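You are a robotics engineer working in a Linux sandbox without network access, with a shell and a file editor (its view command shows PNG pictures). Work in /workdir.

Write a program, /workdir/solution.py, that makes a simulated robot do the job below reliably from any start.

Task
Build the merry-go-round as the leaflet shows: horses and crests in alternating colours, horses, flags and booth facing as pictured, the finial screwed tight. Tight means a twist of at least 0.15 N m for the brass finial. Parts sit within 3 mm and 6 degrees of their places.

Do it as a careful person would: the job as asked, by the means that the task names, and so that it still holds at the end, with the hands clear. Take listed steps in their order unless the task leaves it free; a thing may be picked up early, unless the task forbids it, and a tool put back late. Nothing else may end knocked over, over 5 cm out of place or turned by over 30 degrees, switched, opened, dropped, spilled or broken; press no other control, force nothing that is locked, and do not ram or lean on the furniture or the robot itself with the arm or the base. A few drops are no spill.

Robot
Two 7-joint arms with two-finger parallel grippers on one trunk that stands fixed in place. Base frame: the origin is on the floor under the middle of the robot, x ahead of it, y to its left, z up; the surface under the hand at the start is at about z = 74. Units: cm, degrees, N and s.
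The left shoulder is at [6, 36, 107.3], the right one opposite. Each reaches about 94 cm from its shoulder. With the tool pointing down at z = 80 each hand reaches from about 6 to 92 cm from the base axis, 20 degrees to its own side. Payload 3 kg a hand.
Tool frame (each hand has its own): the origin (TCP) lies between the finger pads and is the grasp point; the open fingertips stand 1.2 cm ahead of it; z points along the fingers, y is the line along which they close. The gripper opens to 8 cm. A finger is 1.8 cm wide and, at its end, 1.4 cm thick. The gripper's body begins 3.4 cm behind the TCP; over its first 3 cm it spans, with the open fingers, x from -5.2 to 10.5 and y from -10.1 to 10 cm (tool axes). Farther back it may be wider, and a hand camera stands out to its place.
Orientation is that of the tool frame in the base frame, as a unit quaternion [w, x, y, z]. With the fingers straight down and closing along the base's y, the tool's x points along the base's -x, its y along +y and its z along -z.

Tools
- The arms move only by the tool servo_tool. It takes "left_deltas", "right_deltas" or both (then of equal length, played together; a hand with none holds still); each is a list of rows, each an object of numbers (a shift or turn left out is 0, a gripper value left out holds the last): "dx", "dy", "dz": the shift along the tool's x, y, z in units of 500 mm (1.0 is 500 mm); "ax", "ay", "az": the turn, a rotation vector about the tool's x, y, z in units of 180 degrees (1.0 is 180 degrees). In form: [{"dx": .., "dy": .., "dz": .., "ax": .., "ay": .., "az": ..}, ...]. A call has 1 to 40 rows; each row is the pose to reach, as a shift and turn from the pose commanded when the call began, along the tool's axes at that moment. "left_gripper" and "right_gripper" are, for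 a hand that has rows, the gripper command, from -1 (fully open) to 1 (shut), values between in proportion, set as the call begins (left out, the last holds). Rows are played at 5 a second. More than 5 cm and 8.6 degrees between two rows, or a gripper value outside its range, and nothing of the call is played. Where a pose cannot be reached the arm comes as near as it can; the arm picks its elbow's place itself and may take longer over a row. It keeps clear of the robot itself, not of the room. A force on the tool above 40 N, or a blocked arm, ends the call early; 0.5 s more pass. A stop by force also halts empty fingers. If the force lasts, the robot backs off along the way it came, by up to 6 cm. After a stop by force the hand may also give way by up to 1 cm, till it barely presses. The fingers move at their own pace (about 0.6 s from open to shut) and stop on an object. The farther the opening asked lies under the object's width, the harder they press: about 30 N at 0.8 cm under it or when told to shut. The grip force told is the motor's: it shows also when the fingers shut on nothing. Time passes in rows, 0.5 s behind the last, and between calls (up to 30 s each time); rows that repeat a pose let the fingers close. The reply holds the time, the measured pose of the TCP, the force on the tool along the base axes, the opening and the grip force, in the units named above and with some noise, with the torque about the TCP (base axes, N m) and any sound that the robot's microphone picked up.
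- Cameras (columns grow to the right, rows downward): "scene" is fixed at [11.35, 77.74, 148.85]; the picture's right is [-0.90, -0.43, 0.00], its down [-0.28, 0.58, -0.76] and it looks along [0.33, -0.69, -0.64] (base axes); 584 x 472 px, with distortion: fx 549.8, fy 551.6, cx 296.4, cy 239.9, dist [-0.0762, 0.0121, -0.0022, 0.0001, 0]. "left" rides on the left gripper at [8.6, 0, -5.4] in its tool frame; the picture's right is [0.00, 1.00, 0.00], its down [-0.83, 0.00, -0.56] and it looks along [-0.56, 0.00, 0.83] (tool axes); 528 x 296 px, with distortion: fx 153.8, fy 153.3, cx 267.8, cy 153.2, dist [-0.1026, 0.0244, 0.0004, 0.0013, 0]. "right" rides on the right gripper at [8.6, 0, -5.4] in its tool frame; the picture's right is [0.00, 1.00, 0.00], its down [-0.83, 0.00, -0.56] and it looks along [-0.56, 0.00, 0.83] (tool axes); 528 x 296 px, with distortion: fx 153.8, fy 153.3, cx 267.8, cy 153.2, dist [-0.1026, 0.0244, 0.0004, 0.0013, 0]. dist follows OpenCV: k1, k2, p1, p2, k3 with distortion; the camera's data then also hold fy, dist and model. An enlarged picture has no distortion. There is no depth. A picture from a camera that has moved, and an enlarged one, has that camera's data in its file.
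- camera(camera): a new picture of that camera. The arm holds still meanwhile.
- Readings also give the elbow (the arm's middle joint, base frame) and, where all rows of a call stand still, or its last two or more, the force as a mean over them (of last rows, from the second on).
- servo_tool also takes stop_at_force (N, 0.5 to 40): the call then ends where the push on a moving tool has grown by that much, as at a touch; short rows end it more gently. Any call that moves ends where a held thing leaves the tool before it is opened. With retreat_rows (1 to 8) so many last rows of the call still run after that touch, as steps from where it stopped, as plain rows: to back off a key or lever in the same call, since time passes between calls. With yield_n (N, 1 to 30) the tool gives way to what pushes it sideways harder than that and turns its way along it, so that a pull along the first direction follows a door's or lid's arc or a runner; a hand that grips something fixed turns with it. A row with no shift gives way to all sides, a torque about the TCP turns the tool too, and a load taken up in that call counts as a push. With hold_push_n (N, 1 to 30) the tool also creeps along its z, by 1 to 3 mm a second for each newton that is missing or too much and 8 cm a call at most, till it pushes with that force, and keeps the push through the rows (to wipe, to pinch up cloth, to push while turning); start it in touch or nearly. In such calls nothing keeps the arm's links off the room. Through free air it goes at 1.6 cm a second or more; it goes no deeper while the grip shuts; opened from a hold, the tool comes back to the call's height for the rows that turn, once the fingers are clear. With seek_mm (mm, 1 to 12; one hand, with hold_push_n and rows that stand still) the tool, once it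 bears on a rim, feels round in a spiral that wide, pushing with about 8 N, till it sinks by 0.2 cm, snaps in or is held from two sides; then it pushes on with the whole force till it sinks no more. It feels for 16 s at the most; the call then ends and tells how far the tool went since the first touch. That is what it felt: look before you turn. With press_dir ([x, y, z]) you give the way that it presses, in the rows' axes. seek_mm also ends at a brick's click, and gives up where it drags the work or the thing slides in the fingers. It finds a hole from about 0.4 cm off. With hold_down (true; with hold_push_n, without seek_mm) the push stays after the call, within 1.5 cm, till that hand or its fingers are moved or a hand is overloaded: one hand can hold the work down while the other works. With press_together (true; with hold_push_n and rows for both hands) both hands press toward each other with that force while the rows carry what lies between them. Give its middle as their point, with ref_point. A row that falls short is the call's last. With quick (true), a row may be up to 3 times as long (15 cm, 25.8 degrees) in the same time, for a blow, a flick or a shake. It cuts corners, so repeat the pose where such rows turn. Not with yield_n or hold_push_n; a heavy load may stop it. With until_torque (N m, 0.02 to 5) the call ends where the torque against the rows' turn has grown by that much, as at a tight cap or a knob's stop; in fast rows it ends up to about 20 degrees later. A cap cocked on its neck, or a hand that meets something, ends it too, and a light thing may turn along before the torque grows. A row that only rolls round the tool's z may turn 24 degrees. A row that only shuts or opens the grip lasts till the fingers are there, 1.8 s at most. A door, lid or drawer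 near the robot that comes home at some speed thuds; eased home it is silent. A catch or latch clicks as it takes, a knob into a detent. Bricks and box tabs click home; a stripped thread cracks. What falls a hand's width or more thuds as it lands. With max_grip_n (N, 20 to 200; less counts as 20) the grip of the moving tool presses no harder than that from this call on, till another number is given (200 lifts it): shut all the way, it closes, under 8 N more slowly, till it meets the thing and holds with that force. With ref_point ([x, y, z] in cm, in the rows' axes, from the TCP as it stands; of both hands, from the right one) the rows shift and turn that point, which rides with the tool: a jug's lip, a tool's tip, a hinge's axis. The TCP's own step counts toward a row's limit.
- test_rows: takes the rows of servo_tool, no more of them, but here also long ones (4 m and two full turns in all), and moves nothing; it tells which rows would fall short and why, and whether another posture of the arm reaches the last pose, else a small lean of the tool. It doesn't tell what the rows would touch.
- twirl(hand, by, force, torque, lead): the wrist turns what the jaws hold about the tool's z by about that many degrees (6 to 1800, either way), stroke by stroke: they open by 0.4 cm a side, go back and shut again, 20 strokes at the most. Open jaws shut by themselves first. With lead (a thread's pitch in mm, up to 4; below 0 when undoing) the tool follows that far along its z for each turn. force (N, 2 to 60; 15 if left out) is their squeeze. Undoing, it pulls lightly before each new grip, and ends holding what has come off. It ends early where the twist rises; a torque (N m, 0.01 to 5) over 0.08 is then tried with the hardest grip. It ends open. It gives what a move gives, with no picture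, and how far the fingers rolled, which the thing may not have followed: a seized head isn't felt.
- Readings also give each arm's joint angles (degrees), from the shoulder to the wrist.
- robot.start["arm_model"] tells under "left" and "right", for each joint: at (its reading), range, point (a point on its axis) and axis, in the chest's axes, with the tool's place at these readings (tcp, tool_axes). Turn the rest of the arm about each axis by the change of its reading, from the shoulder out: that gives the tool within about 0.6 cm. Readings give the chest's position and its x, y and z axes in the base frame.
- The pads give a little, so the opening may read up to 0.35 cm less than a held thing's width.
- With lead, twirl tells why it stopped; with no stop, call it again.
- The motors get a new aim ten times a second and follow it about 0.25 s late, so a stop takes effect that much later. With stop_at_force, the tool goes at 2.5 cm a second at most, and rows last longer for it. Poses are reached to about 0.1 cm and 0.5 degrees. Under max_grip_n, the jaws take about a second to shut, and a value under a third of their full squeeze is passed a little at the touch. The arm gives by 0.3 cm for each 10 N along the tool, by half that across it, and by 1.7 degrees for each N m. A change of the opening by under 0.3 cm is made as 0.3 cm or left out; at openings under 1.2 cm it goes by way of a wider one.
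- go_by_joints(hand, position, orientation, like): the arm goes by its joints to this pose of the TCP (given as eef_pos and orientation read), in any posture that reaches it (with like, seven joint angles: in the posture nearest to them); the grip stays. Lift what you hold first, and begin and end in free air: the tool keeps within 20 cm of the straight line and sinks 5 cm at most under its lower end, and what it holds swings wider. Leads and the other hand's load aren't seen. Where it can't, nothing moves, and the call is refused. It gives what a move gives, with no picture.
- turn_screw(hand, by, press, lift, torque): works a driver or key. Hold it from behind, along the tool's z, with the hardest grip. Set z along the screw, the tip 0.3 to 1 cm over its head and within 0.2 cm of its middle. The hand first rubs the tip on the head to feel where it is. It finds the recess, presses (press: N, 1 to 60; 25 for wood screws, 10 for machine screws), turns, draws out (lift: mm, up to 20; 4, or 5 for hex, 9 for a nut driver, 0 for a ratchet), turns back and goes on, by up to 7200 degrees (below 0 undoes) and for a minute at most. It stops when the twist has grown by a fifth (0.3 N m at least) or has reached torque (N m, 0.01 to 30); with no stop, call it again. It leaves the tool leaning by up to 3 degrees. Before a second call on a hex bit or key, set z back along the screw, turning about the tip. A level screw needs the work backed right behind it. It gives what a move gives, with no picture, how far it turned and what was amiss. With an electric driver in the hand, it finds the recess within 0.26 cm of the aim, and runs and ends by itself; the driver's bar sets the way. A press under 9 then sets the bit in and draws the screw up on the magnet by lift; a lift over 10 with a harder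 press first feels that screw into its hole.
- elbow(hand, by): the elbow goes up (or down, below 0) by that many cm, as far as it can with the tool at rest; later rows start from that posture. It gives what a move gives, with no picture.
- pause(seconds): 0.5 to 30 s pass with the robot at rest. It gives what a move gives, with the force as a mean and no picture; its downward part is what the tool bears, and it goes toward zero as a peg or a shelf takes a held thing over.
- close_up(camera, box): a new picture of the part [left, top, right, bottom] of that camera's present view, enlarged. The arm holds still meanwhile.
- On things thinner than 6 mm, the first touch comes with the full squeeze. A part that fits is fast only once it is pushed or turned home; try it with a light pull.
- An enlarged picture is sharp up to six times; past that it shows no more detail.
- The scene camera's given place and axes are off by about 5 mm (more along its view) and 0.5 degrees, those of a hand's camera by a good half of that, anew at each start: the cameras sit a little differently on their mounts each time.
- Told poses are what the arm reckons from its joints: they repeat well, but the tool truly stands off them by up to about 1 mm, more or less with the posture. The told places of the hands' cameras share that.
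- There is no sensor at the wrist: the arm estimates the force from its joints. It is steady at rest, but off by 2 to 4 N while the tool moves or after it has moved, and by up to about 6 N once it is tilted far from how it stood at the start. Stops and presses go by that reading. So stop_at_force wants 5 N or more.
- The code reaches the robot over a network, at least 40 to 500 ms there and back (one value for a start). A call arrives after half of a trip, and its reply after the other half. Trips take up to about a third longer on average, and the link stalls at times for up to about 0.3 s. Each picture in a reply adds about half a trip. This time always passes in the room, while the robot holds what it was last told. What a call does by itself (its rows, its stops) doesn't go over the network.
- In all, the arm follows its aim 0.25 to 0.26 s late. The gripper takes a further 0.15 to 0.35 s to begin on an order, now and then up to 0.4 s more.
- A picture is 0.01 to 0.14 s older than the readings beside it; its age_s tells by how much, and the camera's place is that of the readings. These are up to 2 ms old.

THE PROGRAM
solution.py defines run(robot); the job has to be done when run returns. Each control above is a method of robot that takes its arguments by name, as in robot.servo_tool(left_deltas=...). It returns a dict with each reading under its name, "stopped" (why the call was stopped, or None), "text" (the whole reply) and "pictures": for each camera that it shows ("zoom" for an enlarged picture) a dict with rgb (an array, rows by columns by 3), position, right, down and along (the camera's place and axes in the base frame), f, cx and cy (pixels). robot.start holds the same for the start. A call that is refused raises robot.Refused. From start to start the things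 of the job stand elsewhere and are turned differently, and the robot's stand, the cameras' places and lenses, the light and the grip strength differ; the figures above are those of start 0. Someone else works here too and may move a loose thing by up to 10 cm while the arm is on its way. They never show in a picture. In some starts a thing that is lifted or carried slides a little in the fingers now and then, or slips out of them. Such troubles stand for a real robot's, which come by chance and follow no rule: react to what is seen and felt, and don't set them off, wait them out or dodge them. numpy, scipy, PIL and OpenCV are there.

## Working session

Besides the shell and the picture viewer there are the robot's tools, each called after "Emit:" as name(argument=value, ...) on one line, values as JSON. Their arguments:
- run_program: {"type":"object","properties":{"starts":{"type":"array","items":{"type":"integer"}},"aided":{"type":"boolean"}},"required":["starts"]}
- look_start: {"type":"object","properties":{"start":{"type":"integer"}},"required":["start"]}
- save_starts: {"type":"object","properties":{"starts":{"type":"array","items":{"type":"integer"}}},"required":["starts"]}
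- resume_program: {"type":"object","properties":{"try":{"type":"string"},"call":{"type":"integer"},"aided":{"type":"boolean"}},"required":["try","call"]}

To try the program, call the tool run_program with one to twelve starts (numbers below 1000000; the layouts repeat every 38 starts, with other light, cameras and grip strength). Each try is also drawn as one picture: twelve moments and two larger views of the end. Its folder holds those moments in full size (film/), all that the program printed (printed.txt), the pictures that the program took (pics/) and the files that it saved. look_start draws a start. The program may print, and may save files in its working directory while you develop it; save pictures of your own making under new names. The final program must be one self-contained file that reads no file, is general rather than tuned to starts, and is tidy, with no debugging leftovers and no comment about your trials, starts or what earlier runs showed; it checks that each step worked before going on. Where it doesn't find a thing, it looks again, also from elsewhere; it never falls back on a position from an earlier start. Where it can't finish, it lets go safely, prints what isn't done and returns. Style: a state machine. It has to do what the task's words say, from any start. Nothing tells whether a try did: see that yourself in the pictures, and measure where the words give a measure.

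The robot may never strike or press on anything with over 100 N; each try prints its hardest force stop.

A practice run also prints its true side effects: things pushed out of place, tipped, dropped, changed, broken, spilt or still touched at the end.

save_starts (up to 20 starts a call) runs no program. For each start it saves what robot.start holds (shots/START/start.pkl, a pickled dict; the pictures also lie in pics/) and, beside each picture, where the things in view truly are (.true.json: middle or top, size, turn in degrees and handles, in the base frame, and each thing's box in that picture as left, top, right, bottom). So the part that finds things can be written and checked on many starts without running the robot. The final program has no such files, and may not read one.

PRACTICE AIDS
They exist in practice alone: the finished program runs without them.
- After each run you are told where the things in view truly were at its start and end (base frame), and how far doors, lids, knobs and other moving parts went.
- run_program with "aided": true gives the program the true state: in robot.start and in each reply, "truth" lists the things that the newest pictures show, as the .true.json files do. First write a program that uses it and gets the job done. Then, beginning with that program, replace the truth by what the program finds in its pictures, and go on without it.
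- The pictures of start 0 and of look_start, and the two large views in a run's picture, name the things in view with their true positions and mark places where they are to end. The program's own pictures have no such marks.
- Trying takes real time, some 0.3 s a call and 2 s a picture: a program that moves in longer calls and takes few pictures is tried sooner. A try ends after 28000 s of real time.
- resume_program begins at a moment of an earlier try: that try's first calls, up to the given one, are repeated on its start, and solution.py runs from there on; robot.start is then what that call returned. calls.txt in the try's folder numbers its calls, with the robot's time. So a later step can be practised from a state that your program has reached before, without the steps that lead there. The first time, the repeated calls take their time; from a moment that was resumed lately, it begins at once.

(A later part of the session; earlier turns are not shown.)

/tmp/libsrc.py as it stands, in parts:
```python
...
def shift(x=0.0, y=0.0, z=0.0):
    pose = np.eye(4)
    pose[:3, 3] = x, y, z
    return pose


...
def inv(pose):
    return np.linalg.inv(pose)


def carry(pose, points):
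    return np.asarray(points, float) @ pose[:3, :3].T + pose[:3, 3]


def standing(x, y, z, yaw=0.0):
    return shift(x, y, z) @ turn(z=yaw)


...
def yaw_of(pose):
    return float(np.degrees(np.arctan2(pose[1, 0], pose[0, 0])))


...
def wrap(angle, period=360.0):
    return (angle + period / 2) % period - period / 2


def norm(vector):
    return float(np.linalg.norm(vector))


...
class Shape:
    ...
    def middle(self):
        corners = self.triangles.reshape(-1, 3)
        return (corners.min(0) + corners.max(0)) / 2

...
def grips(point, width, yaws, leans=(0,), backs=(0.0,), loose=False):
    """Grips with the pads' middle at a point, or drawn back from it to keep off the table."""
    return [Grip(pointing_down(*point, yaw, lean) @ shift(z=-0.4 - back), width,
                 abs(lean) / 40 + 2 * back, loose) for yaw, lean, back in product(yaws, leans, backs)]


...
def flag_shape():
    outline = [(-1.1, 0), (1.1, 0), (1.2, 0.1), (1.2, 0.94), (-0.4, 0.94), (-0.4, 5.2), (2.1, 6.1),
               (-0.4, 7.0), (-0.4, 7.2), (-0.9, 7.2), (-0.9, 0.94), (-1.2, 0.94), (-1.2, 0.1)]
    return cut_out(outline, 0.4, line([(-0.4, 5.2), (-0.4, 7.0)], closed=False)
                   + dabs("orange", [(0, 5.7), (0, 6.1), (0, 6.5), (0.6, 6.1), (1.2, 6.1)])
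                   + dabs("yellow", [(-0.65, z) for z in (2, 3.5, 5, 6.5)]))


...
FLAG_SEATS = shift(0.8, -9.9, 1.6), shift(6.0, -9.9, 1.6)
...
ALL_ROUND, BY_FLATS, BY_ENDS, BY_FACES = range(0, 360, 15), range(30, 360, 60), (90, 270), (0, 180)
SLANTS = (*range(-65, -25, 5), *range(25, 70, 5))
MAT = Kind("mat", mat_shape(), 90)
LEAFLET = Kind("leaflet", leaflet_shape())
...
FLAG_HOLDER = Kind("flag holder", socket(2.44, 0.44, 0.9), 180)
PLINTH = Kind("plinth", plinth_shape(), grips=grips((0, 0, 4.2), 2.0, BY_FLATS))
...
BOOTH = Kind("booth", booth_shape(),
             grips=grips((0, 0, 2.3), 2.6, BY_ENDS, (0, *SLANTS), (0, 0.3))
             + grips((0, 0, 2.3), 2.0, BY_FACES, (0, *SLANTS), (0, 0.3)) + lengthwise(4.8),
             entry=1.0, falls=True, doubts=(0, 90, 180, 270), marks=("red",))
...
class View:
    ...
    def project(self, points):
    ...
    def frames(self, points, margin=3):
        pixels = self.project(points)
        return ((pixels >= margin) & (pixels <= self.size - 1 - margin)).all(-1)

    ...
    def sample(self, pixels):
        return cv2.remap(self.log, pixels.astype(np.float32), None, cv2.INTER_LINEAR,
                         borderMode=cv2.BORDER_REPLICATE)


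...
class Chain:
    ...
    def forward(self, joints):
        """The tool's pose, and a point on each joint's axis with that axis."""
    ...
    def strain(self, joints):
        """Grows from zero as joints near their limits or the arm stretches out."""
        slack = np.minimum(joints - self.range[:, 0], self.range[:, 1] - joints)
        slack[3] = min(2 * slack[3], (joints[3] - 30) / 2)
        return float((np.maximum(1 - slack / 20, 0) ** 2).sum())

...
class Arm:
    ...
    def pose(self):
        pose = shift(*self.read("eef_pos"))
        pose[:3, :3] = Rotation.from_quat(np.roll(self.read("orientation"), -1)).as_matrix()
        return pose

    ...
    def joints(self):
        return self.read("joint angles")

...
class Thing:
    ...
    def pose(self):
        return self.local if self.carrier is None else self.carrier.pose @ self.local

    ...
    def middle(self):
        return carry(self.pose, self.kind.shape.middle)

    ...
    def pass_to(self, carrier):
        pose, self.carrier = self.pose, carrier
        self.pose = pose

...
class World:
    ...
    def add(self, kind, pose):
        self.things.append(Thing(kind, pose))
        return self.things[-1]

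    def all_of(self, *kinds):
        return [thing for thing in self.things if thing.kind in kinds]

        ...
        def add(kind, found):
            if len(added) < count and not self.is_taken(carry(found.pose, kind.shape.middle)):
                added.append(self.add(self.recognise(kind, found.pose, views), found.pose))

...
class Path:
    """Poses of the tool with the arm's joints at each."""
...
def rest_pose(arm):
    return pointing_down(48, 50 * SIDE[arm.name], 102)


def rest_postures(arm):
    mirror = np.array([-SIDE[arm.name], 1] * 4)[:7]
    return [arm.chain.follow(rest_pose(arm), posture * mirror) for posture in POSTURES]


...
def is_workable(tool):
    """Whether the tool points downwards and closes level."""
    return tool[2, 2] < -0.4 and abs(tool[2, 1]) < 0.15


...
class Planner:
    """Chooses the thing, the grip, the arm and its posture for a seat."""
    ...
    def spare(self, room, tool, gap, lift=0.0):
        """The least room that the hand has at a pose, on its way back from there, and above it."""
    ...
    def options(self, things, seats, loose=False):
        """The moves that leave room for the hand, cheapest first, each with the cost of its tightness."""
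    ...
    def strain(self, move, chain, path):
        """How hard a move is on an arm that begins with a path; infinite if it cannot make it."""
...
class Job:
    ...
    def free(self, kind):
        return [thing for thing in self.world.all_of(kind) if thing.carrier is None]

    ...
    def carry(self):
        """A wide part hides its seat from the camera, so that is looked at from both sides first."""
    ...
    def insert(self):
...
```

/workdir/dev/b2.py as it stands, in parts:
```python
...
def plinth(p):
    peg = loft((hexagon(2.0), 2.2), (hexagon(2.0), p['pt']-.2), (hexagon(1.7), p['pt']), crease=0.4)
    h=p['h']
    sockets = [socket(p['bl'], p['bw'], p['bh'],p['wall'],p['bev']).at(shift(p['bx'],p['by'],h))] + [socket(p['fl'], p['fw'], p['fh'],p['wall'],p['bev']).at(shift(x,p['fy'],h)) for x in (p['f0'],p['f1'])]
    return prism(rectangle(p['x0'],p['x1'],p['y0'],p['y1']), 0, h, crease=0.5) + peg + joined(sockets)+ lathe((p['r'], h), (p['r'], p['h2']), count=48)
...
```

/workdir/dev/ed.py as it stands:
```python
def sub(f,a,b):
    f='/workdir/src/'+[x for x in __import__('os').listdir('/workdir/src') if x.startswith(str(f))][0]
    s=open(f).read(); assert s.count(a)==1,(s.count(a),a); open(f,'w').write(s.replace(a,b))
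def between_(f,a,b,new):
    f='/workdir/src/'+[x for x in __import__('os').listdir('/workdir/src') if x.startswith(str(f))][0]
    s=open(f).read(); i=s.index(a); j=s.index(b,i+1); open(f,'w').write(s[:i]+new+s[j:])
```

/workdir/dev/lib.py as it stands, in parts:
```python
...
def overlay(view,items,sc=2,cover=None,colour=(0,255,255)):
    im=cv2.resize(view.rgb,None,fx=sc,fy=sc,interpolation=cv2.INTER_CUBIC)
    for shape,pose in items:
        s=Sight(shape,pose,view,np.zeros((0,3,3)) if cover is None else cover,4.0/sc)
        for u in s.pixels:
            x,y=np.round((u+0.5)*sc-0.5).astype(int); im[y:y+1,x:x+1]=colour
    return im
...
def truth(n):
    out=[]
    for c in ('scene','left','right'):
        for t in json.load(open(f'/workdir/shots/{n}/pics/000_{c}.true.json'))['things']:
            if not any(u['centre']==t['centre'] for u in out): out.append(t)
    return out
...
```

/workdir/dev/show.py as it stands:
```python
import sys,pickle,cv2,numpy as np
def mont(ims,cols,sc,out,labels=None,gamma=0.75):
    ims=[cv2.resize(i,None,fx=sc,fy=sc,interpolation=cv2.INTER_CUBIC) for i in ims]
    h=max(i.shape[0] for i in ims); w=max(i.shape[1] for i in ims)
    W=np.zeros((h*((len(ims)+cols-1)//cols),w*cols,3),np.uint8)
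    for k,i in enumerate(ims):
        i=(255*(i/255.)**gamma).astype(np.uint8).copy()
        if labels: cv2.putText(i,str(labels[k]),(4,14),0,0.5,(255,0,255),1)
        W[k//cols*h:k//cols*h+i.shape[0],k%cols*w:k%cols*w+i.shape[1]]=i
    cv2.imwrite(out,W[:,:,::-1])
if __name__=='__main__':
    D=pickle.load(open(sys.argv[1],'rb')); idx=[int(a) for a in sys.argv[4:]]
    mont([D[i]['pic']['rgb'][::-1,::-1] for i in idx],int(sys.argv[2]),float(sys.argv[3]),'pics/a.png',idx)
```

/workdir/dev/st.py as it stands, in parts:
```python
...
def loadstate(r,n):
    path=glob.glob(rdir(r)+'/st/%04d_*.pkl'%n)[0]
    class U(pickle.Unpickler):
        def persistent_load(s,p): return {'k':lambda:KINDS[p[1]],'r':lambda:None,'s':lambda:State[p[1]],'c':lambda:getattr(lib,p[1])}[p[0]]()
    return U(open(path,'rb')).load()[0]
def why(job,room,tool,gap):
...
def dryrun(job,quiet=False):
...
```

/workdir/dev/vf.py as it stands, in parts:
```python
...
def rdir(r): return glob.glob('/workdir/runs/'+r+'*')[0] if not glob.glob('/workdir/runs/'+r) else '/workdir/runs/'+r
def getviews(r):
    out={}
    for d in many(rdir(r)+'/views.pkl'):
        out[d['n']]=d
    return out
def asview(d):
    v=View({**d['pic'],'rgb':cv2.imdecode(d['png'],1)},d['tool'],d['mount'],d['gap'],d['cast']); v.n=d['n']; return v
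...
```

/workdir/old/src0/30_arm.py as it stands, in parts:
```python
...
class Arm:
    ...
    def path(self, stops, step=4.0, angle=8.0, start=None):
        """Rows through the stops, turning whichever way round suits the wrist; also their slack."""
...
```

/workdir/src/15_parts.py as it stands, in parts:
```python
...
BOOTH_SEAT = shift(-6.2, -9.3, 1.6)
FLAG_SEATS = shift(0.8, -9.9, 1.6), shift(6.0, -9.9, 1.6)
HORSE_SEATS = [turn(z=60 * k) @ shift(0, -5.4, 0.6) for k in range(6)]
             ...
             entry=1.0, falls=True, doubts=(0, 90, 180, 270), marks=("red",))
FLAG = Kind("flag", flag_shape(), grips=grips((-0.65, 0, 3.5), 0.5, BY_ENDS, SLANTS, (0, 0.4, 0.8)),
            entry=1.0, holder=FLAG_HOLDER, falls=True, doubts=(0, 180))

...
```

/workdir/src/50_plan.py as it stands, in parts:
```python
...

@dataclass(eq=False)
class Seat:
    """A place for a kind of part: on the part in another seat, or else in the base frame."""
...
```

```bash
cd /workdir && python dev/sl.py 026 | cut -c1-400; cat dev/lib.py | head -40; ls runs/011_start18/ runs/011_start18/st 2>/dev/null | head -20
```

```text
== 026_start40
 FIND_PLINTH m0.84 m0.77 (canopy [58.96 28.53 76.13] yaw 45 tilt 7)
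== 026_start42
 FIND_PLINTH m0.79 m0.82 (canopy [53.34 9.85 76.14] yaw 21 tilt 5) (finial [ 55.96 -41.31 75.85] yaw 168 tilt 88)
== 026_start43
 FIND_PLINTH m0.81 m0.86 <SUR no route> <SUR no route> (canopy [39.29 26.08 76.17] yaw 11 tilt 6) (booth [ 35.59 -31.97 75.03] yaw -78 tilt 88) (finial [ 34.38 -15.25 75.23] yaw 17 tilt 88)
== 026_start46
 FIND_PLINTH m0.80 m0.85 (booth [ 52.58 -44.01 75.08] yaw -166 tilt 88)
== 026_start47
 FIND_PLINTH m0.80 m0.84
== 026_start48
 FIND_PLINTH m0.83 m0.82 (platform [77.98 41.78 75.66] yaw 39 tilt 5) (canopy [54.58 17.69 76.13] yaw 57 tilt 6) (booth [ 51.19 -42.13 75.07] yaw -111 tilt 88) (finial [ 59.32 -36.06 75.98] yaw 129 tilt 89)
== 026_start50
 FIND_PLINTH m0.85 m0.85
== 026_start52
 FIND_PLINTH m0.83 m0.71 <SUR no route> <SUR no route> (platform [56.29 36.7 75.62] yaw 27 tilt 5) {flag 1/2} (finial [ 43.34 -42.76 75.96] yaw 123 tilt 88)
== 026_start54
 FIND_PLINTH m0.84 m0.80 (booth [ 46.41 -36.05 75.37] yaw 0 tilt 88)
== 026_start57
 FIND_PLINTH m0.77 m0.83 (finial [ 57.81 -32.14 75.97] yaw -22 tilt 88)
== 026_start59
 FIND_PLINTH m0.81 m0.85 {finial 0/1}
== 026_start60
 FIND_PLINTH m0.83 m0.83 (finial [ 43.32 -18.64 75.33] yaw -6 tilt 88)
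import glob,pickle,sys,json,time
src=''.join(open(f).read() for f in sorted(glob.glob('/workdir/src/*.py')))
open('/tmp/libsrc.py','w').write(src)
exec(compile(src,'/tmp/libsrc.py','exec'))
np.set_printoptions(precision=2,suppress=True,linewidth=200)
sys.path.insert(0,'/workdir/dev')
from show import mont
NOM=shift(8.6,0,-5.4)@turn(y=-34.2)@turn(z=90)
def campose(c):
    T=np.eye(4); M=np.c_[c['right'],c['down'],c['along']]; u,_,v=np.linalg.svd(M); T[:3,:3]=u@v; T[:3,3]=c['position']; return T
def M7():
    p=pickle.load(open('/workdir/data/plinth_final.pkl','rb'))
    return {h:NOM@twist(np.array([p[f'm{h}{i}'] for i in range(6)])) for h in ('left','right')}
def mkview(d,mount=None):
    if 'tool' in d: tool=d['tool'].copy()
    else:
        tool=campose(d['pic'])@inv(NOM); tool[:3,3]=d['p']
    return View(d['pic'],tool,MOUNT if mount is None else mount,d['gap'])
def overlay(view,items,sc=2,cover=None,colour=(0,255,255)):
    im=cv2.resize(view.rgb,None,fx=sc,fy=sc,interpolation=cv2.INTER_CUBIC)
    for shape,pose in items:
        s=Sight(shape,pose,view,np.zeros((0,3,3)) if cover is None else cover,4.0/sc)
        for u in s.pixels:
            x,y=np.round((u+0.5)*sc-0.5).astype(int); im[y:y+1,x:x+1]=colour
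    return im
class FakeRobot:
    def __init__(s,n): s.start=pickle.load(open(f'/workdir/shots/{n}/start.pkl','rb'))
def truth(n):
    out=[]
    for c in ('scene','left','right'):
        for t in json.load(open(f'/workdir/shots/{n}/pics/000_{c}.true.json'))['things']:
            if not any(u['centre']==t['centre'] for u in out): out.append(t)
    return out
def rundir(run):
    return glob.glob(f'/workdir/runs/{run[0]:03d}_start{run[1]}')[0] if isinstance(run,tuple) else glob.glob(f'/workdir/runs/{run:03d}_*')[0]
def loadviews(run):
    d=rundir(run); out=[]
    for r in pickle.load(open(d+'/views.pkl','rb')):
        v=View({**r['pic'],'rgb':cv2.imdecode(r['png'],1)},r['tool'],r['mount'],r['gap'],r.get('cast',(0,0))); v.hand=r['hand']; v.joints=r['joints']; out.append(v)
    return out
runs/011_start18/:
calls.txt
film
film.png
pics
printed.txt
solution.py
views.pkl
```

```bash
cd /workdir && cat dev/vf.py; grep -n "close_up\|camera" runs/026_start59/calls.txt | cut -c1-90 | tail -18; grep -A12 "gather flag" runs/026_start52/log.txt | cut -c1-150
```

```text
"""view fits: python dev/vf.py RUN n1 n2 ... ; suffix r = raw, b = before pose"""
import sys; sys.path.insert(0,'/workdir/dev')
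from lib import *
KINDS={k.name:k for k in [MAT,LEAFLET,HORSE_HOLDER,CREST_HOLDER,FLAG_HOLDER,PLINTH,PLATFORM,DECK,CANOPY,COLUMN,*HORSES,*CRESTS,FINIAL,BOOTH,FLAG]}
def many(path):
    with open(path,'rb') as f:
        while True:
            try: yield pickle.load(f)
            except EOFError: return
def rdir(r): return glob.glob('/workdir/runs/'+r+'*')[0] if not glob.glob('/workdir/runs/'+r) else '/workdir/runs/'+r
def getviews(r):
    out={}
    for d in many(rdir(r)+'/views.pkl'):
        out[d['n']]=d
    return out
def asview(d):
    v=View({**d['pic'],'rgb':cv2.imdecode(d['png'],1)},d['tool'],d['mount'],d['gap'],d['cast']); v.n=d['n']; return v
if __name__=='__main__':
    V=getviews(sys.argv[1]); F=list(many(rdir(sys.argv[1])+'/fits.pkl')); ims=[]
    for a in sys.argv[2:]:
        n=int(a.rstrip('rb')); v=asview(V[n]); fs=[f for f in F if n in f['views']]; items=[]
        if fs and not a.endswith('r'):
            items=[(KINDS[k].shape,p) for k,p,_ in fs[-1]['world'] if k not in('mat','leaflet')]
        cover=np.concatenate([carry(p,s.triangles) for s,p in items]+[carry(v.tool,hand_triangles(v.gap))])
        ims.append(overlay(v,items,1.5,cover)[::-1,::-1])
    mont(ims,2 if len(ims)>1 else 1,1,'/workdir/pics/a.png',sys.argv[2:])
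15:15 36.2 s close_up
16:16 36.7 s close_up
18:18 42.1 s close_up
19:19 42.5 s camera
21:21 46.0 s close_up
22:22 46.4 s camera
24:24 49.9 s close_up
25:25 50.4 s camera
27:27 54.3 s close_up
28:28 54.7 s camera
31:31 62.0 s close_up
32:32 62.4 s camera
34:34 65.9 s close_up
35:35 66.3 s camera
37:37 69.9 s close_up
38:38 70.4 s camera
40:40 74.4 s close_up
41:41 74.8 s camera
  gather flag 1/2 5s
       flag [ 42.79 -48.66  78.21] yaw -89 tilt 1 
  gather booth 1/1 1s
       booth [ 35.94 -43.06  77.05] yaw -170 tilt 1 
  gather finial 1/1 4s
       finial [ 43.34 -42.76  75.96] yaw 123 tilt 88 
```

```bash
cd /workdir && python - <<'E'
import sys; sys.path.insert(0,'dev')
from vf import *
ims=[]
for r,ns in (('026_start59',(18,24,27)),('026_start52',(18,21,27))):
    V=getviews(r)
    for n in ns:
        n=min(V,key=lambda k:abs(k-n)); ims.append(cv2.resize(asview(V[n]).rgb[::-1,::-1],None,fx=1.2,fy=1.2))
mont(ims,3,1,'/workdir/pics/a.png')
E
```

```text
(no output)
```

View /workdir/pics/a.png

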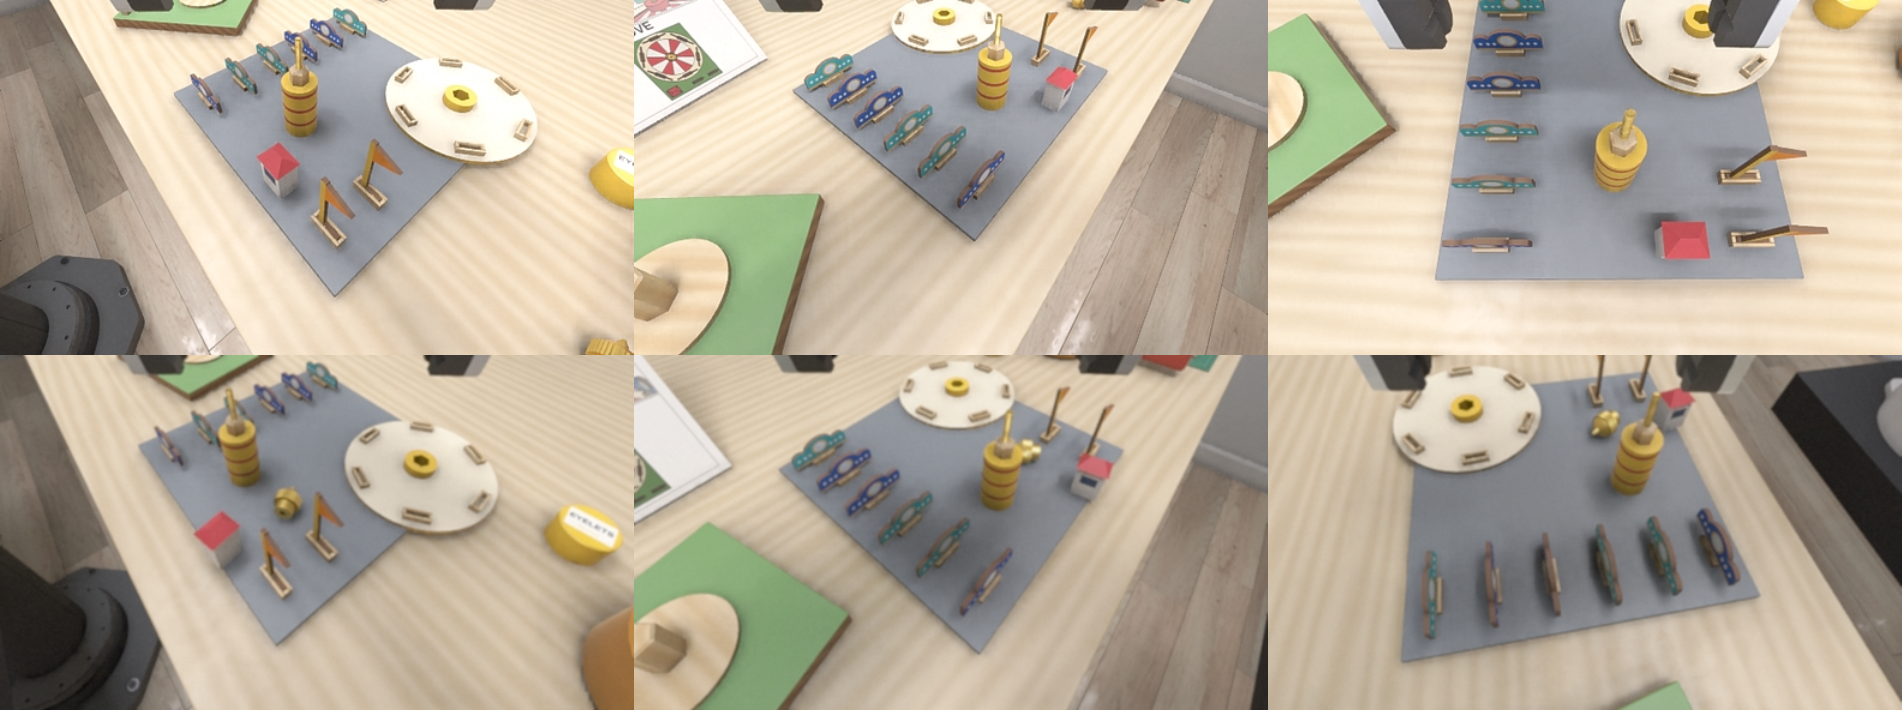

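```bash
cd /workdir && python - <<'E'
import sys; sys.path.insert(0,'dev')
from vf import *
for n in range(38):
    T=truth(n); p=[t for t in T if 'plinth' in t['name']][0]
    o=[]
    for k in ('finial','booth'):
        f=[t for t in T if k in t['name']]
        o.append((np.array(f[0]['centre'])-p['centre']).round()[:2].astype(int).tolist() if f else None)
    if o!=[None,None]: print(n,o,end='; ')
print(set(t['name'] for n in range(38) for t in truth(n)))
V=getviews('026_start59'); ims=[cv2.resize(asview(V[n]).rgb[::-1,::-1],None,fx=1.8,fy=1.8) for n in (19,22,25,28)]
mont(ims,2,1,'/workdir/pics/a.png')
E
```

```text
{'painted crest', 'fairground plinth', 'centre column', 'round platform', 'carousel horse', 'upper deck'}
```

View /workdir/pics/a.png

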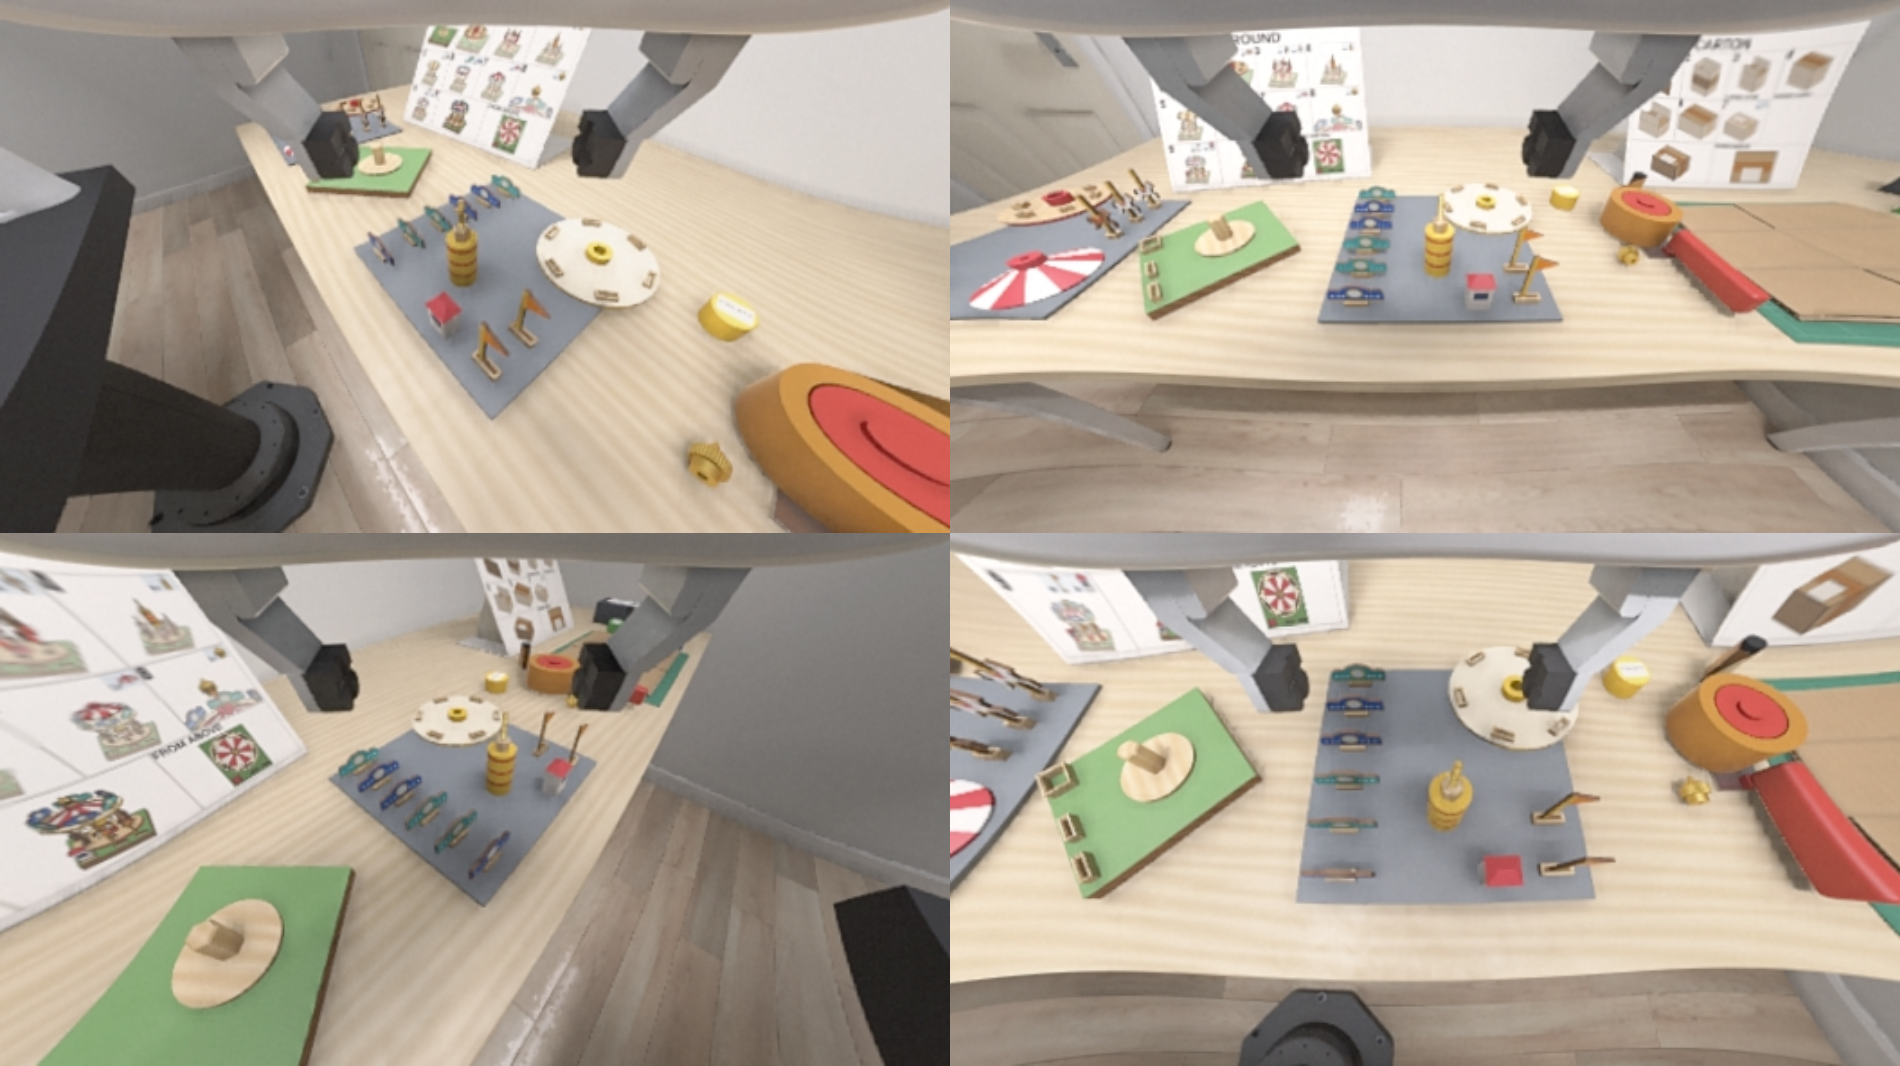

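```bash
cd /workdir/dev && python - <<'E'
from ed import *
sub(15,'''FLAG = Kind("flag", flag_shape(), grips=grips((-0.65, 0, 3.5), 0.5, BY_ENDS, SLANTS, (0, 0.4, 0.8)),
            entry=1.0, holder=FLAG_HOLDER, falls=True, doubts=(0, 180))''','''FLAG = Kind("flag", flag_shape(), grips=[grip for lean in SLANTS if abs(lean) >= 30 for grip in pole_grips(lean)],
            entry=1.0, holder=FLAG_HOLDER, falls=True, doubts=(0, 180))''')
sub(15,'''@dataclass(eq=False)
class Kind:''','''def pole_grips(lean):
    """Grips on a flag's pole, so low that the finger comes away under the pennant."""
    height = min(5.38 - 1.5 / np.sin(np.radians(abs(lean))), 3.6)
    return grips((-0.65, 0, height), 0.5, BY_ENDS, (lean,), (0, 0.4, 0.8))


@dataclass(eq=False)
class Kind:''')
sub(15,"FLAG_SEATS = shift(0.8, -9.9, 1.6), shift(6.0, -9.9, 1.6)","FLAG_SEATS = shift(6.0, -9.9, 1.6), shift(0.8, -9.9, 1.6)")
E
cat > /workdir/dev/dr.py <<'E'
from st import *
import os
for d in sorted(sum((glob.glob('/workdir/runs/'+a+'*') for a in sys.argv[1:]),[])):
    r=d.split('/')[-1]; f=sorted(glob.glob(d+'/st/*_PLAN.pkl'))[0]; job=loadstate(r,int(os.path.basename(f)[:4]))
    for s,l in zip(job.seats[-2:],FLAG_SEATS): s.local=l
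    t=time.time(); p=job.plinth.thing.middle[:2].round(); out=dryrun(job,True)
    print(r[9:],p,'%.0fs'%(time.time()-t),'; '.join(out),flush=True)
E
cd /workdir/dev; export OMP_NUM_THREADS=1; (timeout 550 python dr.py 026_start4 025_start0 025_start3 > /tmp/o1 2>&1 &  timeout 550 python dr.py 026_start5 026_start6 025_start20 025_start7 > /tmp/o2 2>&1; wait); cat /tmp/o1 /tmp/o2 | cut -c1-600
```

```text
0 [49. -8.] 37s upper deck r y12>-15 l0>0 c3.9 1s; flag r y3>0 l40>40 c4.7 13s; flag r y3>0 l35>35 c4.2 5s
3 [55.  2.] 30s platform l y9>0 l5>0 c3.5 1s; upper deck r y5>0 l0>0 c3.9 1s; REST87 finial r y73>13 l2>2 c11.6 2s; REST10 finial r y103>-30 l48>30 c4.7 3s; booth r@-100 y3>0 l36>35 c3.7 5s; flag r y2>0 l35>35 c4.2 7s
40 [71.  4.] 200s platform l y43>0 l1>0 c5.3 25s; upper deck r y-1>0 l0>0 c4.2 1s; REST0 teal crest r y-1>-1 l2>0 c2.2 21s; REST0 teal crest r y-1>-1 l0>0 c2.2 24s; REST0 teal crest r y-1>-1 l0>0 c2.2 26s; REST0 teal crest r y-1>-1 l0>0 c2.2 26s; REST0 blue crest r y-1>-2 l1>0 c2.4 3s; REST0 blue crest r y-2>-1 l0>0 c2.2 3s; REST0 blue crest r y-1>-1 l0>0 c2.1 2s; teal crest NONE 25s; REST0 finial r@59 y-123>0 l25>25 c4.2 16s; REST0 booth r y89>-90 l0>0 c3.7 12s
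42 [65. -9.] 33s platform l y-7>8 l1>0 c3.6 1s; white horse r y0>113 l25>25 c4.0 5s; upper deck r y0>-7 l0>0 c4.0 1s; teal crest r y90>23 l1>0 c3.7 0s; REST0 finial r y78>90 l48>40 c5.7 3s; REST0 booth r y81>-90 l0>0 c4.9 14s
43 [53.  2.] 53s platform l y3>0 l0>0 c3.7 1s; upper deck r y0>-15 l0>0 c4.0 1s; REST0 finial r y-73>60 l48>40 c5.0 3s; REST0 booth r@59 y12>-30 l28>60 c8.6 27s; flag r y1>0 l35>35 c3.8 4s
46 [ 68. -11.] 52s platform l y23>0 l0>0 c4.4 13s; white horse l y-3>120 l30>30 c4.2 9s; brown horse l y-3>-180 l30>30 c4.2 7s; upper deck r y-24>0 l0>0 c4.1 1s; booth NONE 9s
47 [59.  5.] 18s upper deck r y-15>0 l0>0 c4.0 1s; booth l y163>90 l50>50 c6.9 7s
20 [74.  6.] 254s platform l y0>0 l0>0 c3.6 1s; white horse l y-1>120 l30>30 c4.3 7s; brown horse l y0>-180 l30>30 c3.8 5s; column l y18>0 l0>0 c4.1 23s; REST0 upper deck r y-29>0 l0>0 c5.9 20s; REST0 upper deck r y-30>0 l0>0 c5.5 18s; REST0 upper deck r y0>0 l0>0 c5.4 18s; REST0 upper deck r y0>0 l0>0 c5.4 19s; REST0 blue crest r y91>91 l1>0 c2.5 4s; REST0 blue crest r y1>1 l0>0 c2.0 6s; REST0 blue crest r y1>1 l0>0 c1.9 7s; REST0 blue crest r y1>1 l0>0 c2.0 7s; REST0 teal crest r y0>1 l1>0 c4.3 6s; REST0 teal crest r y1>1 l0>0 c2.2 8s; REST0 teal crest r y1>1 l0>0 c2.1 8s; REST0 teal crest r
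7 [59.  2.] 16s platform l y-4>12 l0>0 c3.6 1s; upper deck r y-3>12 l0>0 c4.0 1s; REST0 finial r y32>0 l30>30 c3.4 1s
50 [60. -5.] 28s platform l y12>0 l0>0 c3.5 1s; upper deck r y2>0 l0>0 c3.9 0s; REST0 booth r@-7 y93>-30 l1>0 c3.8 14s
52 [50. -8.] 17s upper deck r y-10>15 l1>0 c3.9 1s; REST0 finial r y33>60 l48>40 c5.1 3s; flag r@-100 y1>0 l41>40 c3.5 4s; flag NONE 0s
54 [64. -3.] 27s platform l y8>-6 l1>0 c3.6 1s; upper deck r y-1>9 l1>0 c4.0 1s; REST0 teal crest r y-0>1 l0>0 c2.4 1s; REST0 booth r@59 y-7>-90 l33>55 c7.2 14s
57 [66. -3.] 19s platform l y10>0 l0>0 c3.5 1s; upper deck r y22>0 l0>0 c4.1 1s; REST10 finial r y-112>90 l38>40 c5.6 3s
59 [62. -0.] 11s platform l y-6>0 l0>0 c3.6 1s; upper deck r y-5>15 l0>0 c4.1 1s; finial NONE 0s
60 [60.  4.] 31s platform l y-6>15 l0>0 c3.6 1s; upper deck r y-11>15 l0>0 c4.1 1s; REST0 teal crest r y4>4 l0>0 c2.3 1s; REST87 finial r y-6>-6 l2>2 c11.4 1s; REST10 finial r y-96>-30 l43>35 c5.7 8s; REST0 booth r y94>-30 l0>0 c3.6 8s
```

```bash
cd /workdir/dev && cat > p4.py <<'E'
from st import *
import os
def upto(r,kindname,skip=0):
    d=rdir(r); f=sorted(glob.glob(d+'/st/*_PLAN.pkl'))[0]; job=loadstate(r,int(os.path.basename(f)[:4])); W=job.world
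    for s,l in zip(job.seats[-2:],FLAG_SEATS): s.local=l
    pl=job.plinth.thing
    if abs(wrap(yaw_of(pl.pose)+90))>15: pl.pose=standing(*pl.middle[:2],W.table,-90)@shift(*-PLINTH.shape.middle*(1,1,0))
    for a in job.arms.values(): a.aim=rest_pose(a); a.readings[a.name+'_joint angles']=rest_postures(a)[0]
    for seat in job.seats:
        if kindname in seat.kind.name:
            if skip==0: return job,seat
            skip-=1
        th=sorted([x for x in W.all_of(seat.kind) if x.carrier is None],key=lambda t:t.middle[0])
        x=th[0] if th else W.add(seat.kind,seat.pose); x.pose=seat.pose; x.pass_to(seat.base.thing); seat.thing=x
def desc(t): return 'y%.0f l%.0f'%(wrap(yaw_of(t)-180),np.degrees(np.arcsin(np.clip(t[2,0],-1,1))))
if __name__=='__main__':
    job,seat=upto('026_start46','booth'); P=Planner(job.world,job.arms.values(),[]); th=job.free(seat.kind)[0]
    print(th.pose[:3,2],[(t.kind.name,(t.middle-th.middle).round(1)) for t in job.world.things if norm(t.middle-th.middle)<10])
    for g in BOOTH.grips:
        p=th.pose@g.pose
        if is_workable(p): print(desc(p),g.width,'%.2f'%P.spare(P.room_without(),p,g.width+2),why(job,None,p,g.width+2)[-1:],end=' | ')
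    a=job.arms['right']; T,pts,ax=a.chain.forward(a.joints); print('\n',pts,carry(inv(T),pts[4:]))
    for j4 in (6,20,30,50,150,160,165,170,174):
        j=a.joints.copy(); j[3]=j4; T,pts,ax=a.chain.forward(j); print(j4,'%.1f'%norm(pts[5]-pts[1]),end='; ')
    for sk in (0,1,2):
        job,seat=upto('026_start54','teal',sk); P=Planner(job.world,job.arms.values(),[])
        print('\n',sk,[(desc(m.pick),desc(m.place),m.thing.middle[0].round(),round(t,1),[round(P.strain(m,a.chain,Path([rest_pose(a)],[p])),1) for a in job.arms.values() for p in P.postures(a)[:1]]) for m,t in P.options(job.free(seat.kind),[(seat,0)])])
E
python p4.py 2>&1 | sed 's/np.float64//g' | cut -c1-1500
```

```text
[-0.25  0.97  0.03] [('flag', array([ 6. , -6.3,  3.2])), ('flag holder', array([ 6. , -5.8,  0.1])), ('booth', array([0., 0., 0.]))]
y-76 l-23 2.6 -0.62 [('clutter', (-0.62))] | y-76 l-23 2.6 -0.34 [('clutter', (-0.34))] | y-76 l-28 2.6 -0.64 [('clutter', (-0.64))] | y-76 l-28 2.6 -0.37 [('clutter', (-0.37))] | y-75 l-33 2.6 -0.65 [('clutter', (-0.65))] | y-75 l-33 2.6 -0.40 [('clutter', (-0.4))] | y-75 l-38 2.6 -0.80 [('clutter', (-0.8))] | y-75 l-38 2.6 -0.57 [('clutter', (-0.57))] | y-75 l-43 2.6 -1.66 [('clutter', (-1.66))] | y-75 l-43 2.6 -1.44 [('clutter', (-1.44))] | y-75 l-48 2.6 -2.49 [('clutter', (-2.49))] | y-75 l-48 2.6 -2.29 [('clutter', (-2.29))] | y-75 l-53 2.6 -3.30 [('clutter', (-3.3))] | y-75 l-53 2.6 -3.12 [('clutter', (-3.12))] | y-75 l-58 2.6 -4.24 [('clutter', (-4.24))] | y-75 l-58 2.6 -4.08 [('clutter', (-4.08))] | y105 l63 2.6 -1.58 [('clutter', (-1.58))] | y105 l63 2.6 -1.44 [('clutter', (-1.44))] | y105 l58 2.6 -1.00 [('clutter', (-1.0))] | y105 l58 2.6 -0.84 [('clutter', (-0.84))] | y105 l53 2.6 -0.66 [('clutter', (-0.66))] | y105 l53 2.6 -0.48 [('clutter', (-0.48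))] | y105 l48 2.6 -0.67 [('clutter', (-0.67))] | y105 l48 2.6 -0.47 [('clutter', (-0.47))] | y105 l43 2.6 -0.67 [('clutter', (-0.67))] | y105 l43 2.6 -0.45 [('clutter', (-0.45))] | y105 l38 2.6 -0.66 [('clutter', (-0.66))] | y105 l38 2.6 -0.43 [('clutter', (-0.43))] | y105 l33 2.6 -0.65 [('clutter', (-0.65))] | y105 l33 2.6 -0.40 [('clutter', (-0.4))] | y104 l28 2.6 -0.64 [('clutter', (-0.64))] | y104 l28 2.6 -0.37 [('clutter', (-0.37))] | y104 l23 2.6 -0.62 [('clutter', (-0.62))] | y104 l23 2.6 -0.34 [('clutter', (-0.3
 [[  6.01 -36.02 107.29]
 [  6.01 -36.02 107.29]
 [ -1.89 -35.02 137.87]
 [  5.68 -37.57 139.91]
 [ 39.53 -47.63 122.7 ]
 [ 39.53 -47.63 122.7 ]
 [ 48.   -50.01 112.  ]] [[  8.47   2.38 -20.7 ]
 [  8.47   2.38 -20.7 ]
 [ -0.    -0.01 -10.  ]]
6 70.8; 20 71.8; 30 71.9; 50 70.5; 150 34.7; 160 29.2; 165 26.4; 170 23.5; 174 21.3; 
 0 [('y-89 l-0', 'y-36 l-0', (57.0), (0.0), [inf, 0.1]), ('y91 l0', 'y-36 l-0', (57.0), (0.0), [inf, 0.0]), ('y-89 l-1', 'y-36 l-0', (62.0), (0.0), [inf, 0.0]), ('y91 l1', 'y-36 l-0', (62.0), (0.0), [inf, 0.0]), ('y-89 l-0', 'y144 l-0', (57.0), (0.0), [inf, 0.3]), ('y91 l0', 'y144 l-0', (57.0), (0.0), [inf, 0.0]), ('y-89 l-1', 'y144 l-0', (62.0), (0.0), [inf, 0.2]), ('y91 l1', 'y144 l-0', (62.0), (0.0), [inf, 0.0])]

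 1 [('y-89 l-1', 'y84 l-0', (62.0), (0.0), [inf, 0.0]), ('y91 l1', 'y84 l-0', (62.0), (0.0), [inf, 0.0]), ('y-89 l-1', 'y-96 l-0', (62.0), (0.0), [inf, 2.0]), ('y91 l1', 'y-96 l-0', (62.0), (0.0), [inf, 1.2])]

 2 []
```

```bash
cd /workdir/dev && cat > p5.py <<'E'
from p4 import *
r=sys.argv[1]; job,seat=upto(r,'platform'); V=getviews(r); ims=[]
for n in map(int,sys.argv[2:]):
    v=asview(V[min(V,key=lambda k:abs(k-n))]); items=[(t.kind.shape,t.pose) for t in job.world.things if t.kind not in (MAT,PLINTH)]
    im=overlay(v,items,1.8)
    for p in job.world.clutter:
        if v.frames(p): cv2.circle(im,tuple(((v.project(p)+.5)*1.8).astype(int).tolist()),2,(255,0,255),-1)
    ims.append(im[::-1,::-1])
mont(ims,2,1,'/workdir/pics/a.png')
E
python p5.py 026_start46 19 22 25 28
```

```text
(no output)
```

View /workdir/pics/a.png

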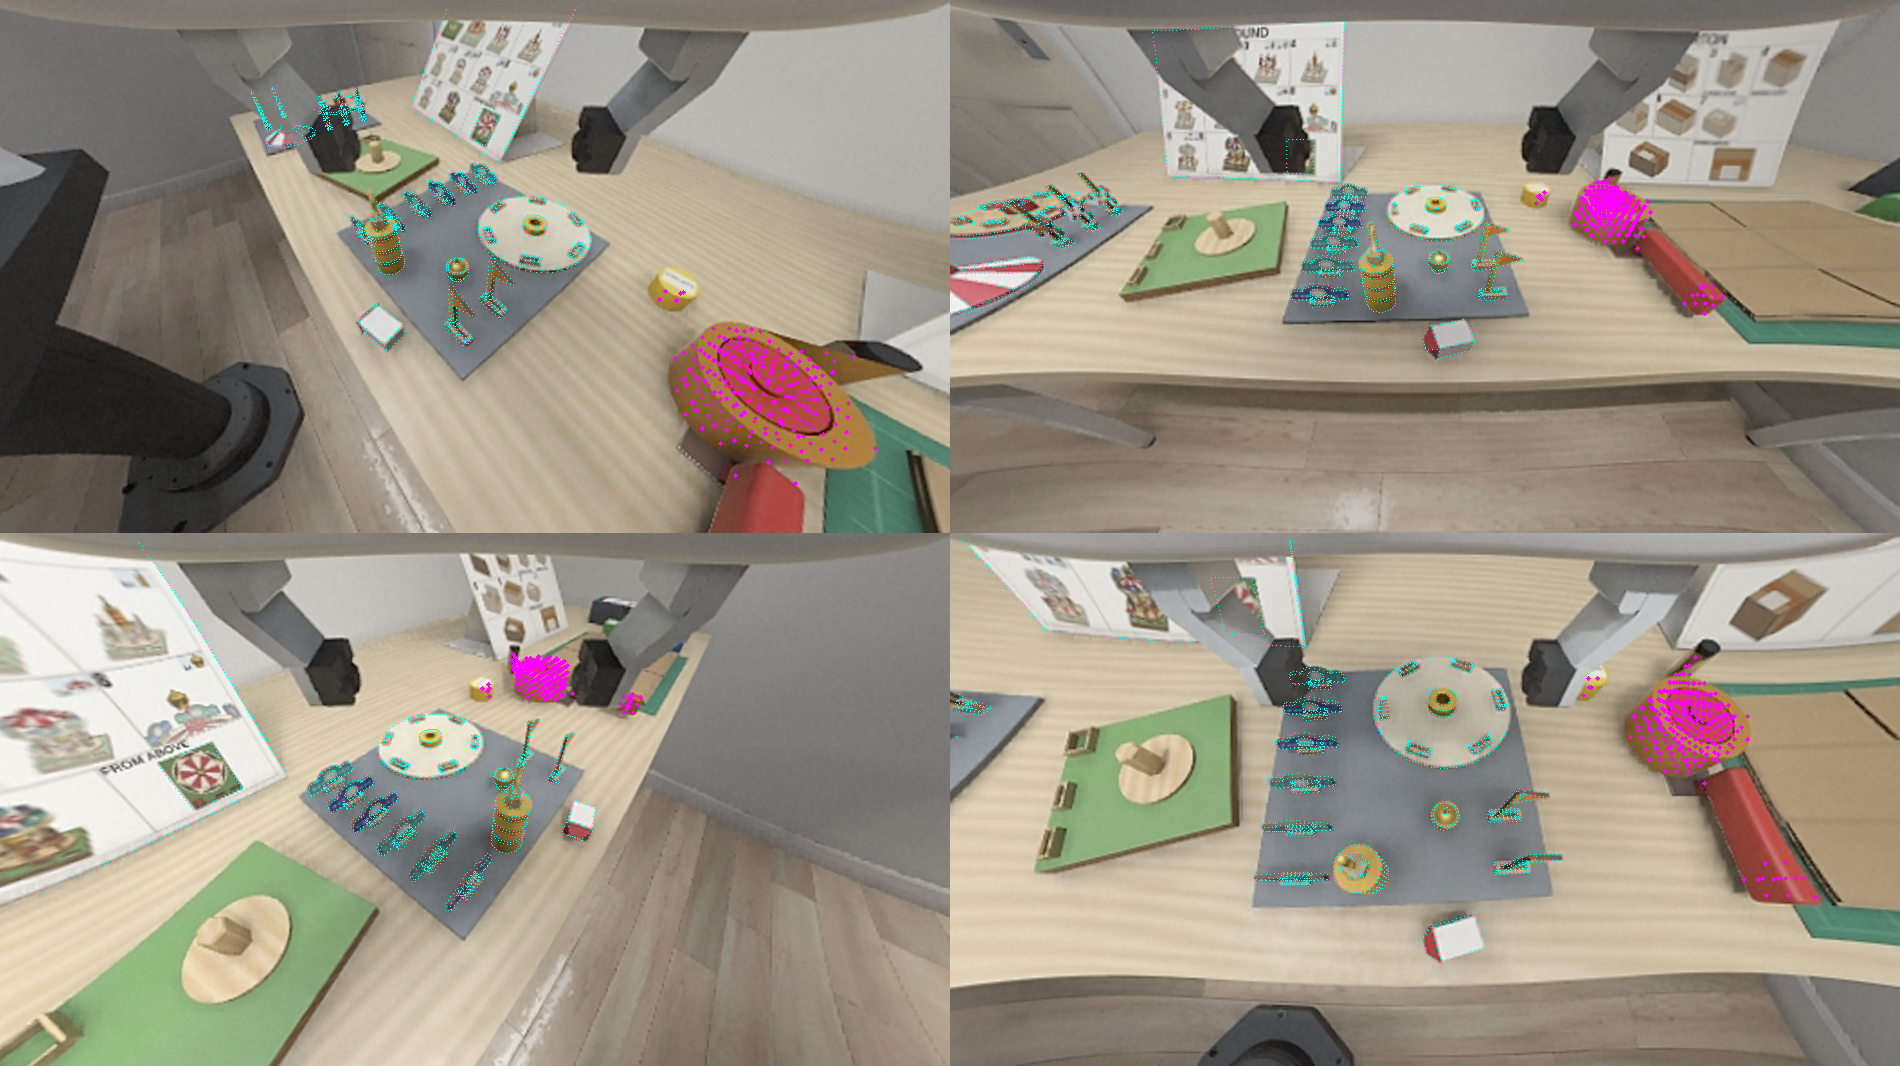

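```bash
cd /workdir/dev && cat > p6.py <<'E'
from p4 import *
for d in sorted(glob.glob('/workdir/runs/02[56]*')):
    r=d.split('/')[-1]; f=sorted(glob.glob(d+'/st/*_PLAN.pkl'))[0]; job=loadstate(r,int(os.path.basename(f)[:4])); W=job.world; pm=job.plinth.thing.middle
    vs=[asview(v) for n,v in getviews(r).items() if 15<n<43 and 'dist' in v['pic'] and np.any(v['pic']['dist'])]
    best_=(0,)
    ys=np.linspace(-45,45,60)
    for x in np.arange(-30,-12,0.25):
        for sl in np.arange(-0.16,0.16,0.01):
            s=0
            for v in vs:
                a,b=[np.c_[pm[0]+x+sl*ys+e,pm[1]+ys,np.full(60,W.table)] for e in (-0.4,0.4)]; ok=v.frames(a)
                if ok.any(): s+=np.clip((v.sample(v.project(b[ok])[None])-v.sample(v.project(a[ok])[None])).mean(2),-.2,.2).sum()
            best_=max(best_,(s,x,sl))
    print(r[9:],'%.0f %.0f edge %.1f slope %.2f'%(*pm[:2],*best_[1:]),'mats',[(m.middle-pm)[:2].round(1).tolist() for m in W.all_of(MAT)],'leaflet',(W.all_of(LEAFLET)[0].pose[:2,3]-pm[:2]).round(1))
E
timeout 500 python p6.py
```

```text
0 49 -8 edge -20.2 slope 0.00 mats [[-0.0, 29.6], [-3.0, -27.6]] leaflet [17.9  5.2]
20 74 6 edge -25.5 slope 0.00 mats [[-5.9, 33.0], [-5.1, -28.3]] leaflet [14.9  0.2]
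3 55 2 edge -21.5 slope 0.00 mats [[-0.7, 30.4], [-2.5, -27.2]] leaflet [18.1  1. ]
7 59 2 edge -20.8 slope 0.00 mats [[-7.3, 31.5], [-3.3, -26.7]] leaflet [18.9  0.4]
40 71 4 edge -17.2 slope 0.00 mats [[2.8, 33.0], [1.3, -29.0]] leaflet [21.2 -2.9]
42 65 -9 edge -21.8 slope 0.00 mats [[-1.2, 31.4], [-2.6, -31.5]] leaflet [15.9 -6.8]
43 53 2 edge -19.5 slope 0.00 mats [[0.6, 33.5], [0.8, -29.6]] leaflet [21.5 -4.7]
46 68 -11 edge -19.5 slope 0.00 mats [[-1.5, 35.1], [1.0, -28.3]] leaflet [22.3  6.2]
47 59 5 edge -20.5 slope 0.00 mats [[-2.1, 31.1], [-0.5, -30.5]] leaflet [21.3 -0. ]
48 72 -5 edge -23.5 slope 0.00 mats [[-3.1, 31.7], [-3.8, -28.9]] leaflet [16.7  8.1]
50 60 -5 edge -21.2 slope 0.00 mats [[-1.4, 25.7], [-1.2, -25.8]] leaflet [19.8 -3.5]
52 50 -8 edge -21.8 slope 0.00 mats [[-1.6, 30.1], [-1.6, -29.5]] leaflet [16.2  8.2]
54 64 -3 edge -21.0 slope 0.00 mats [[-1.1, 29.2], [-0.4, -33.6]] leaflet [20.1 -2.3]
57 66 -3 edge -22.0 slope 0.00 mats [[-2.9, 33.8], [-3.4, -31.3]] leaflet [18.4 -3. ]
59 62 -0 edge -18.8 slope 0.00 mats [[1.4, 29.0], [1.3, -32.7]] leaflet [21.7  0.7]
60 60 4 edge -21.5 slope 0.00 mats [[-1.1, 29.9], [-1.1, -35.0]] leaflet [19.7 -1.7]
```

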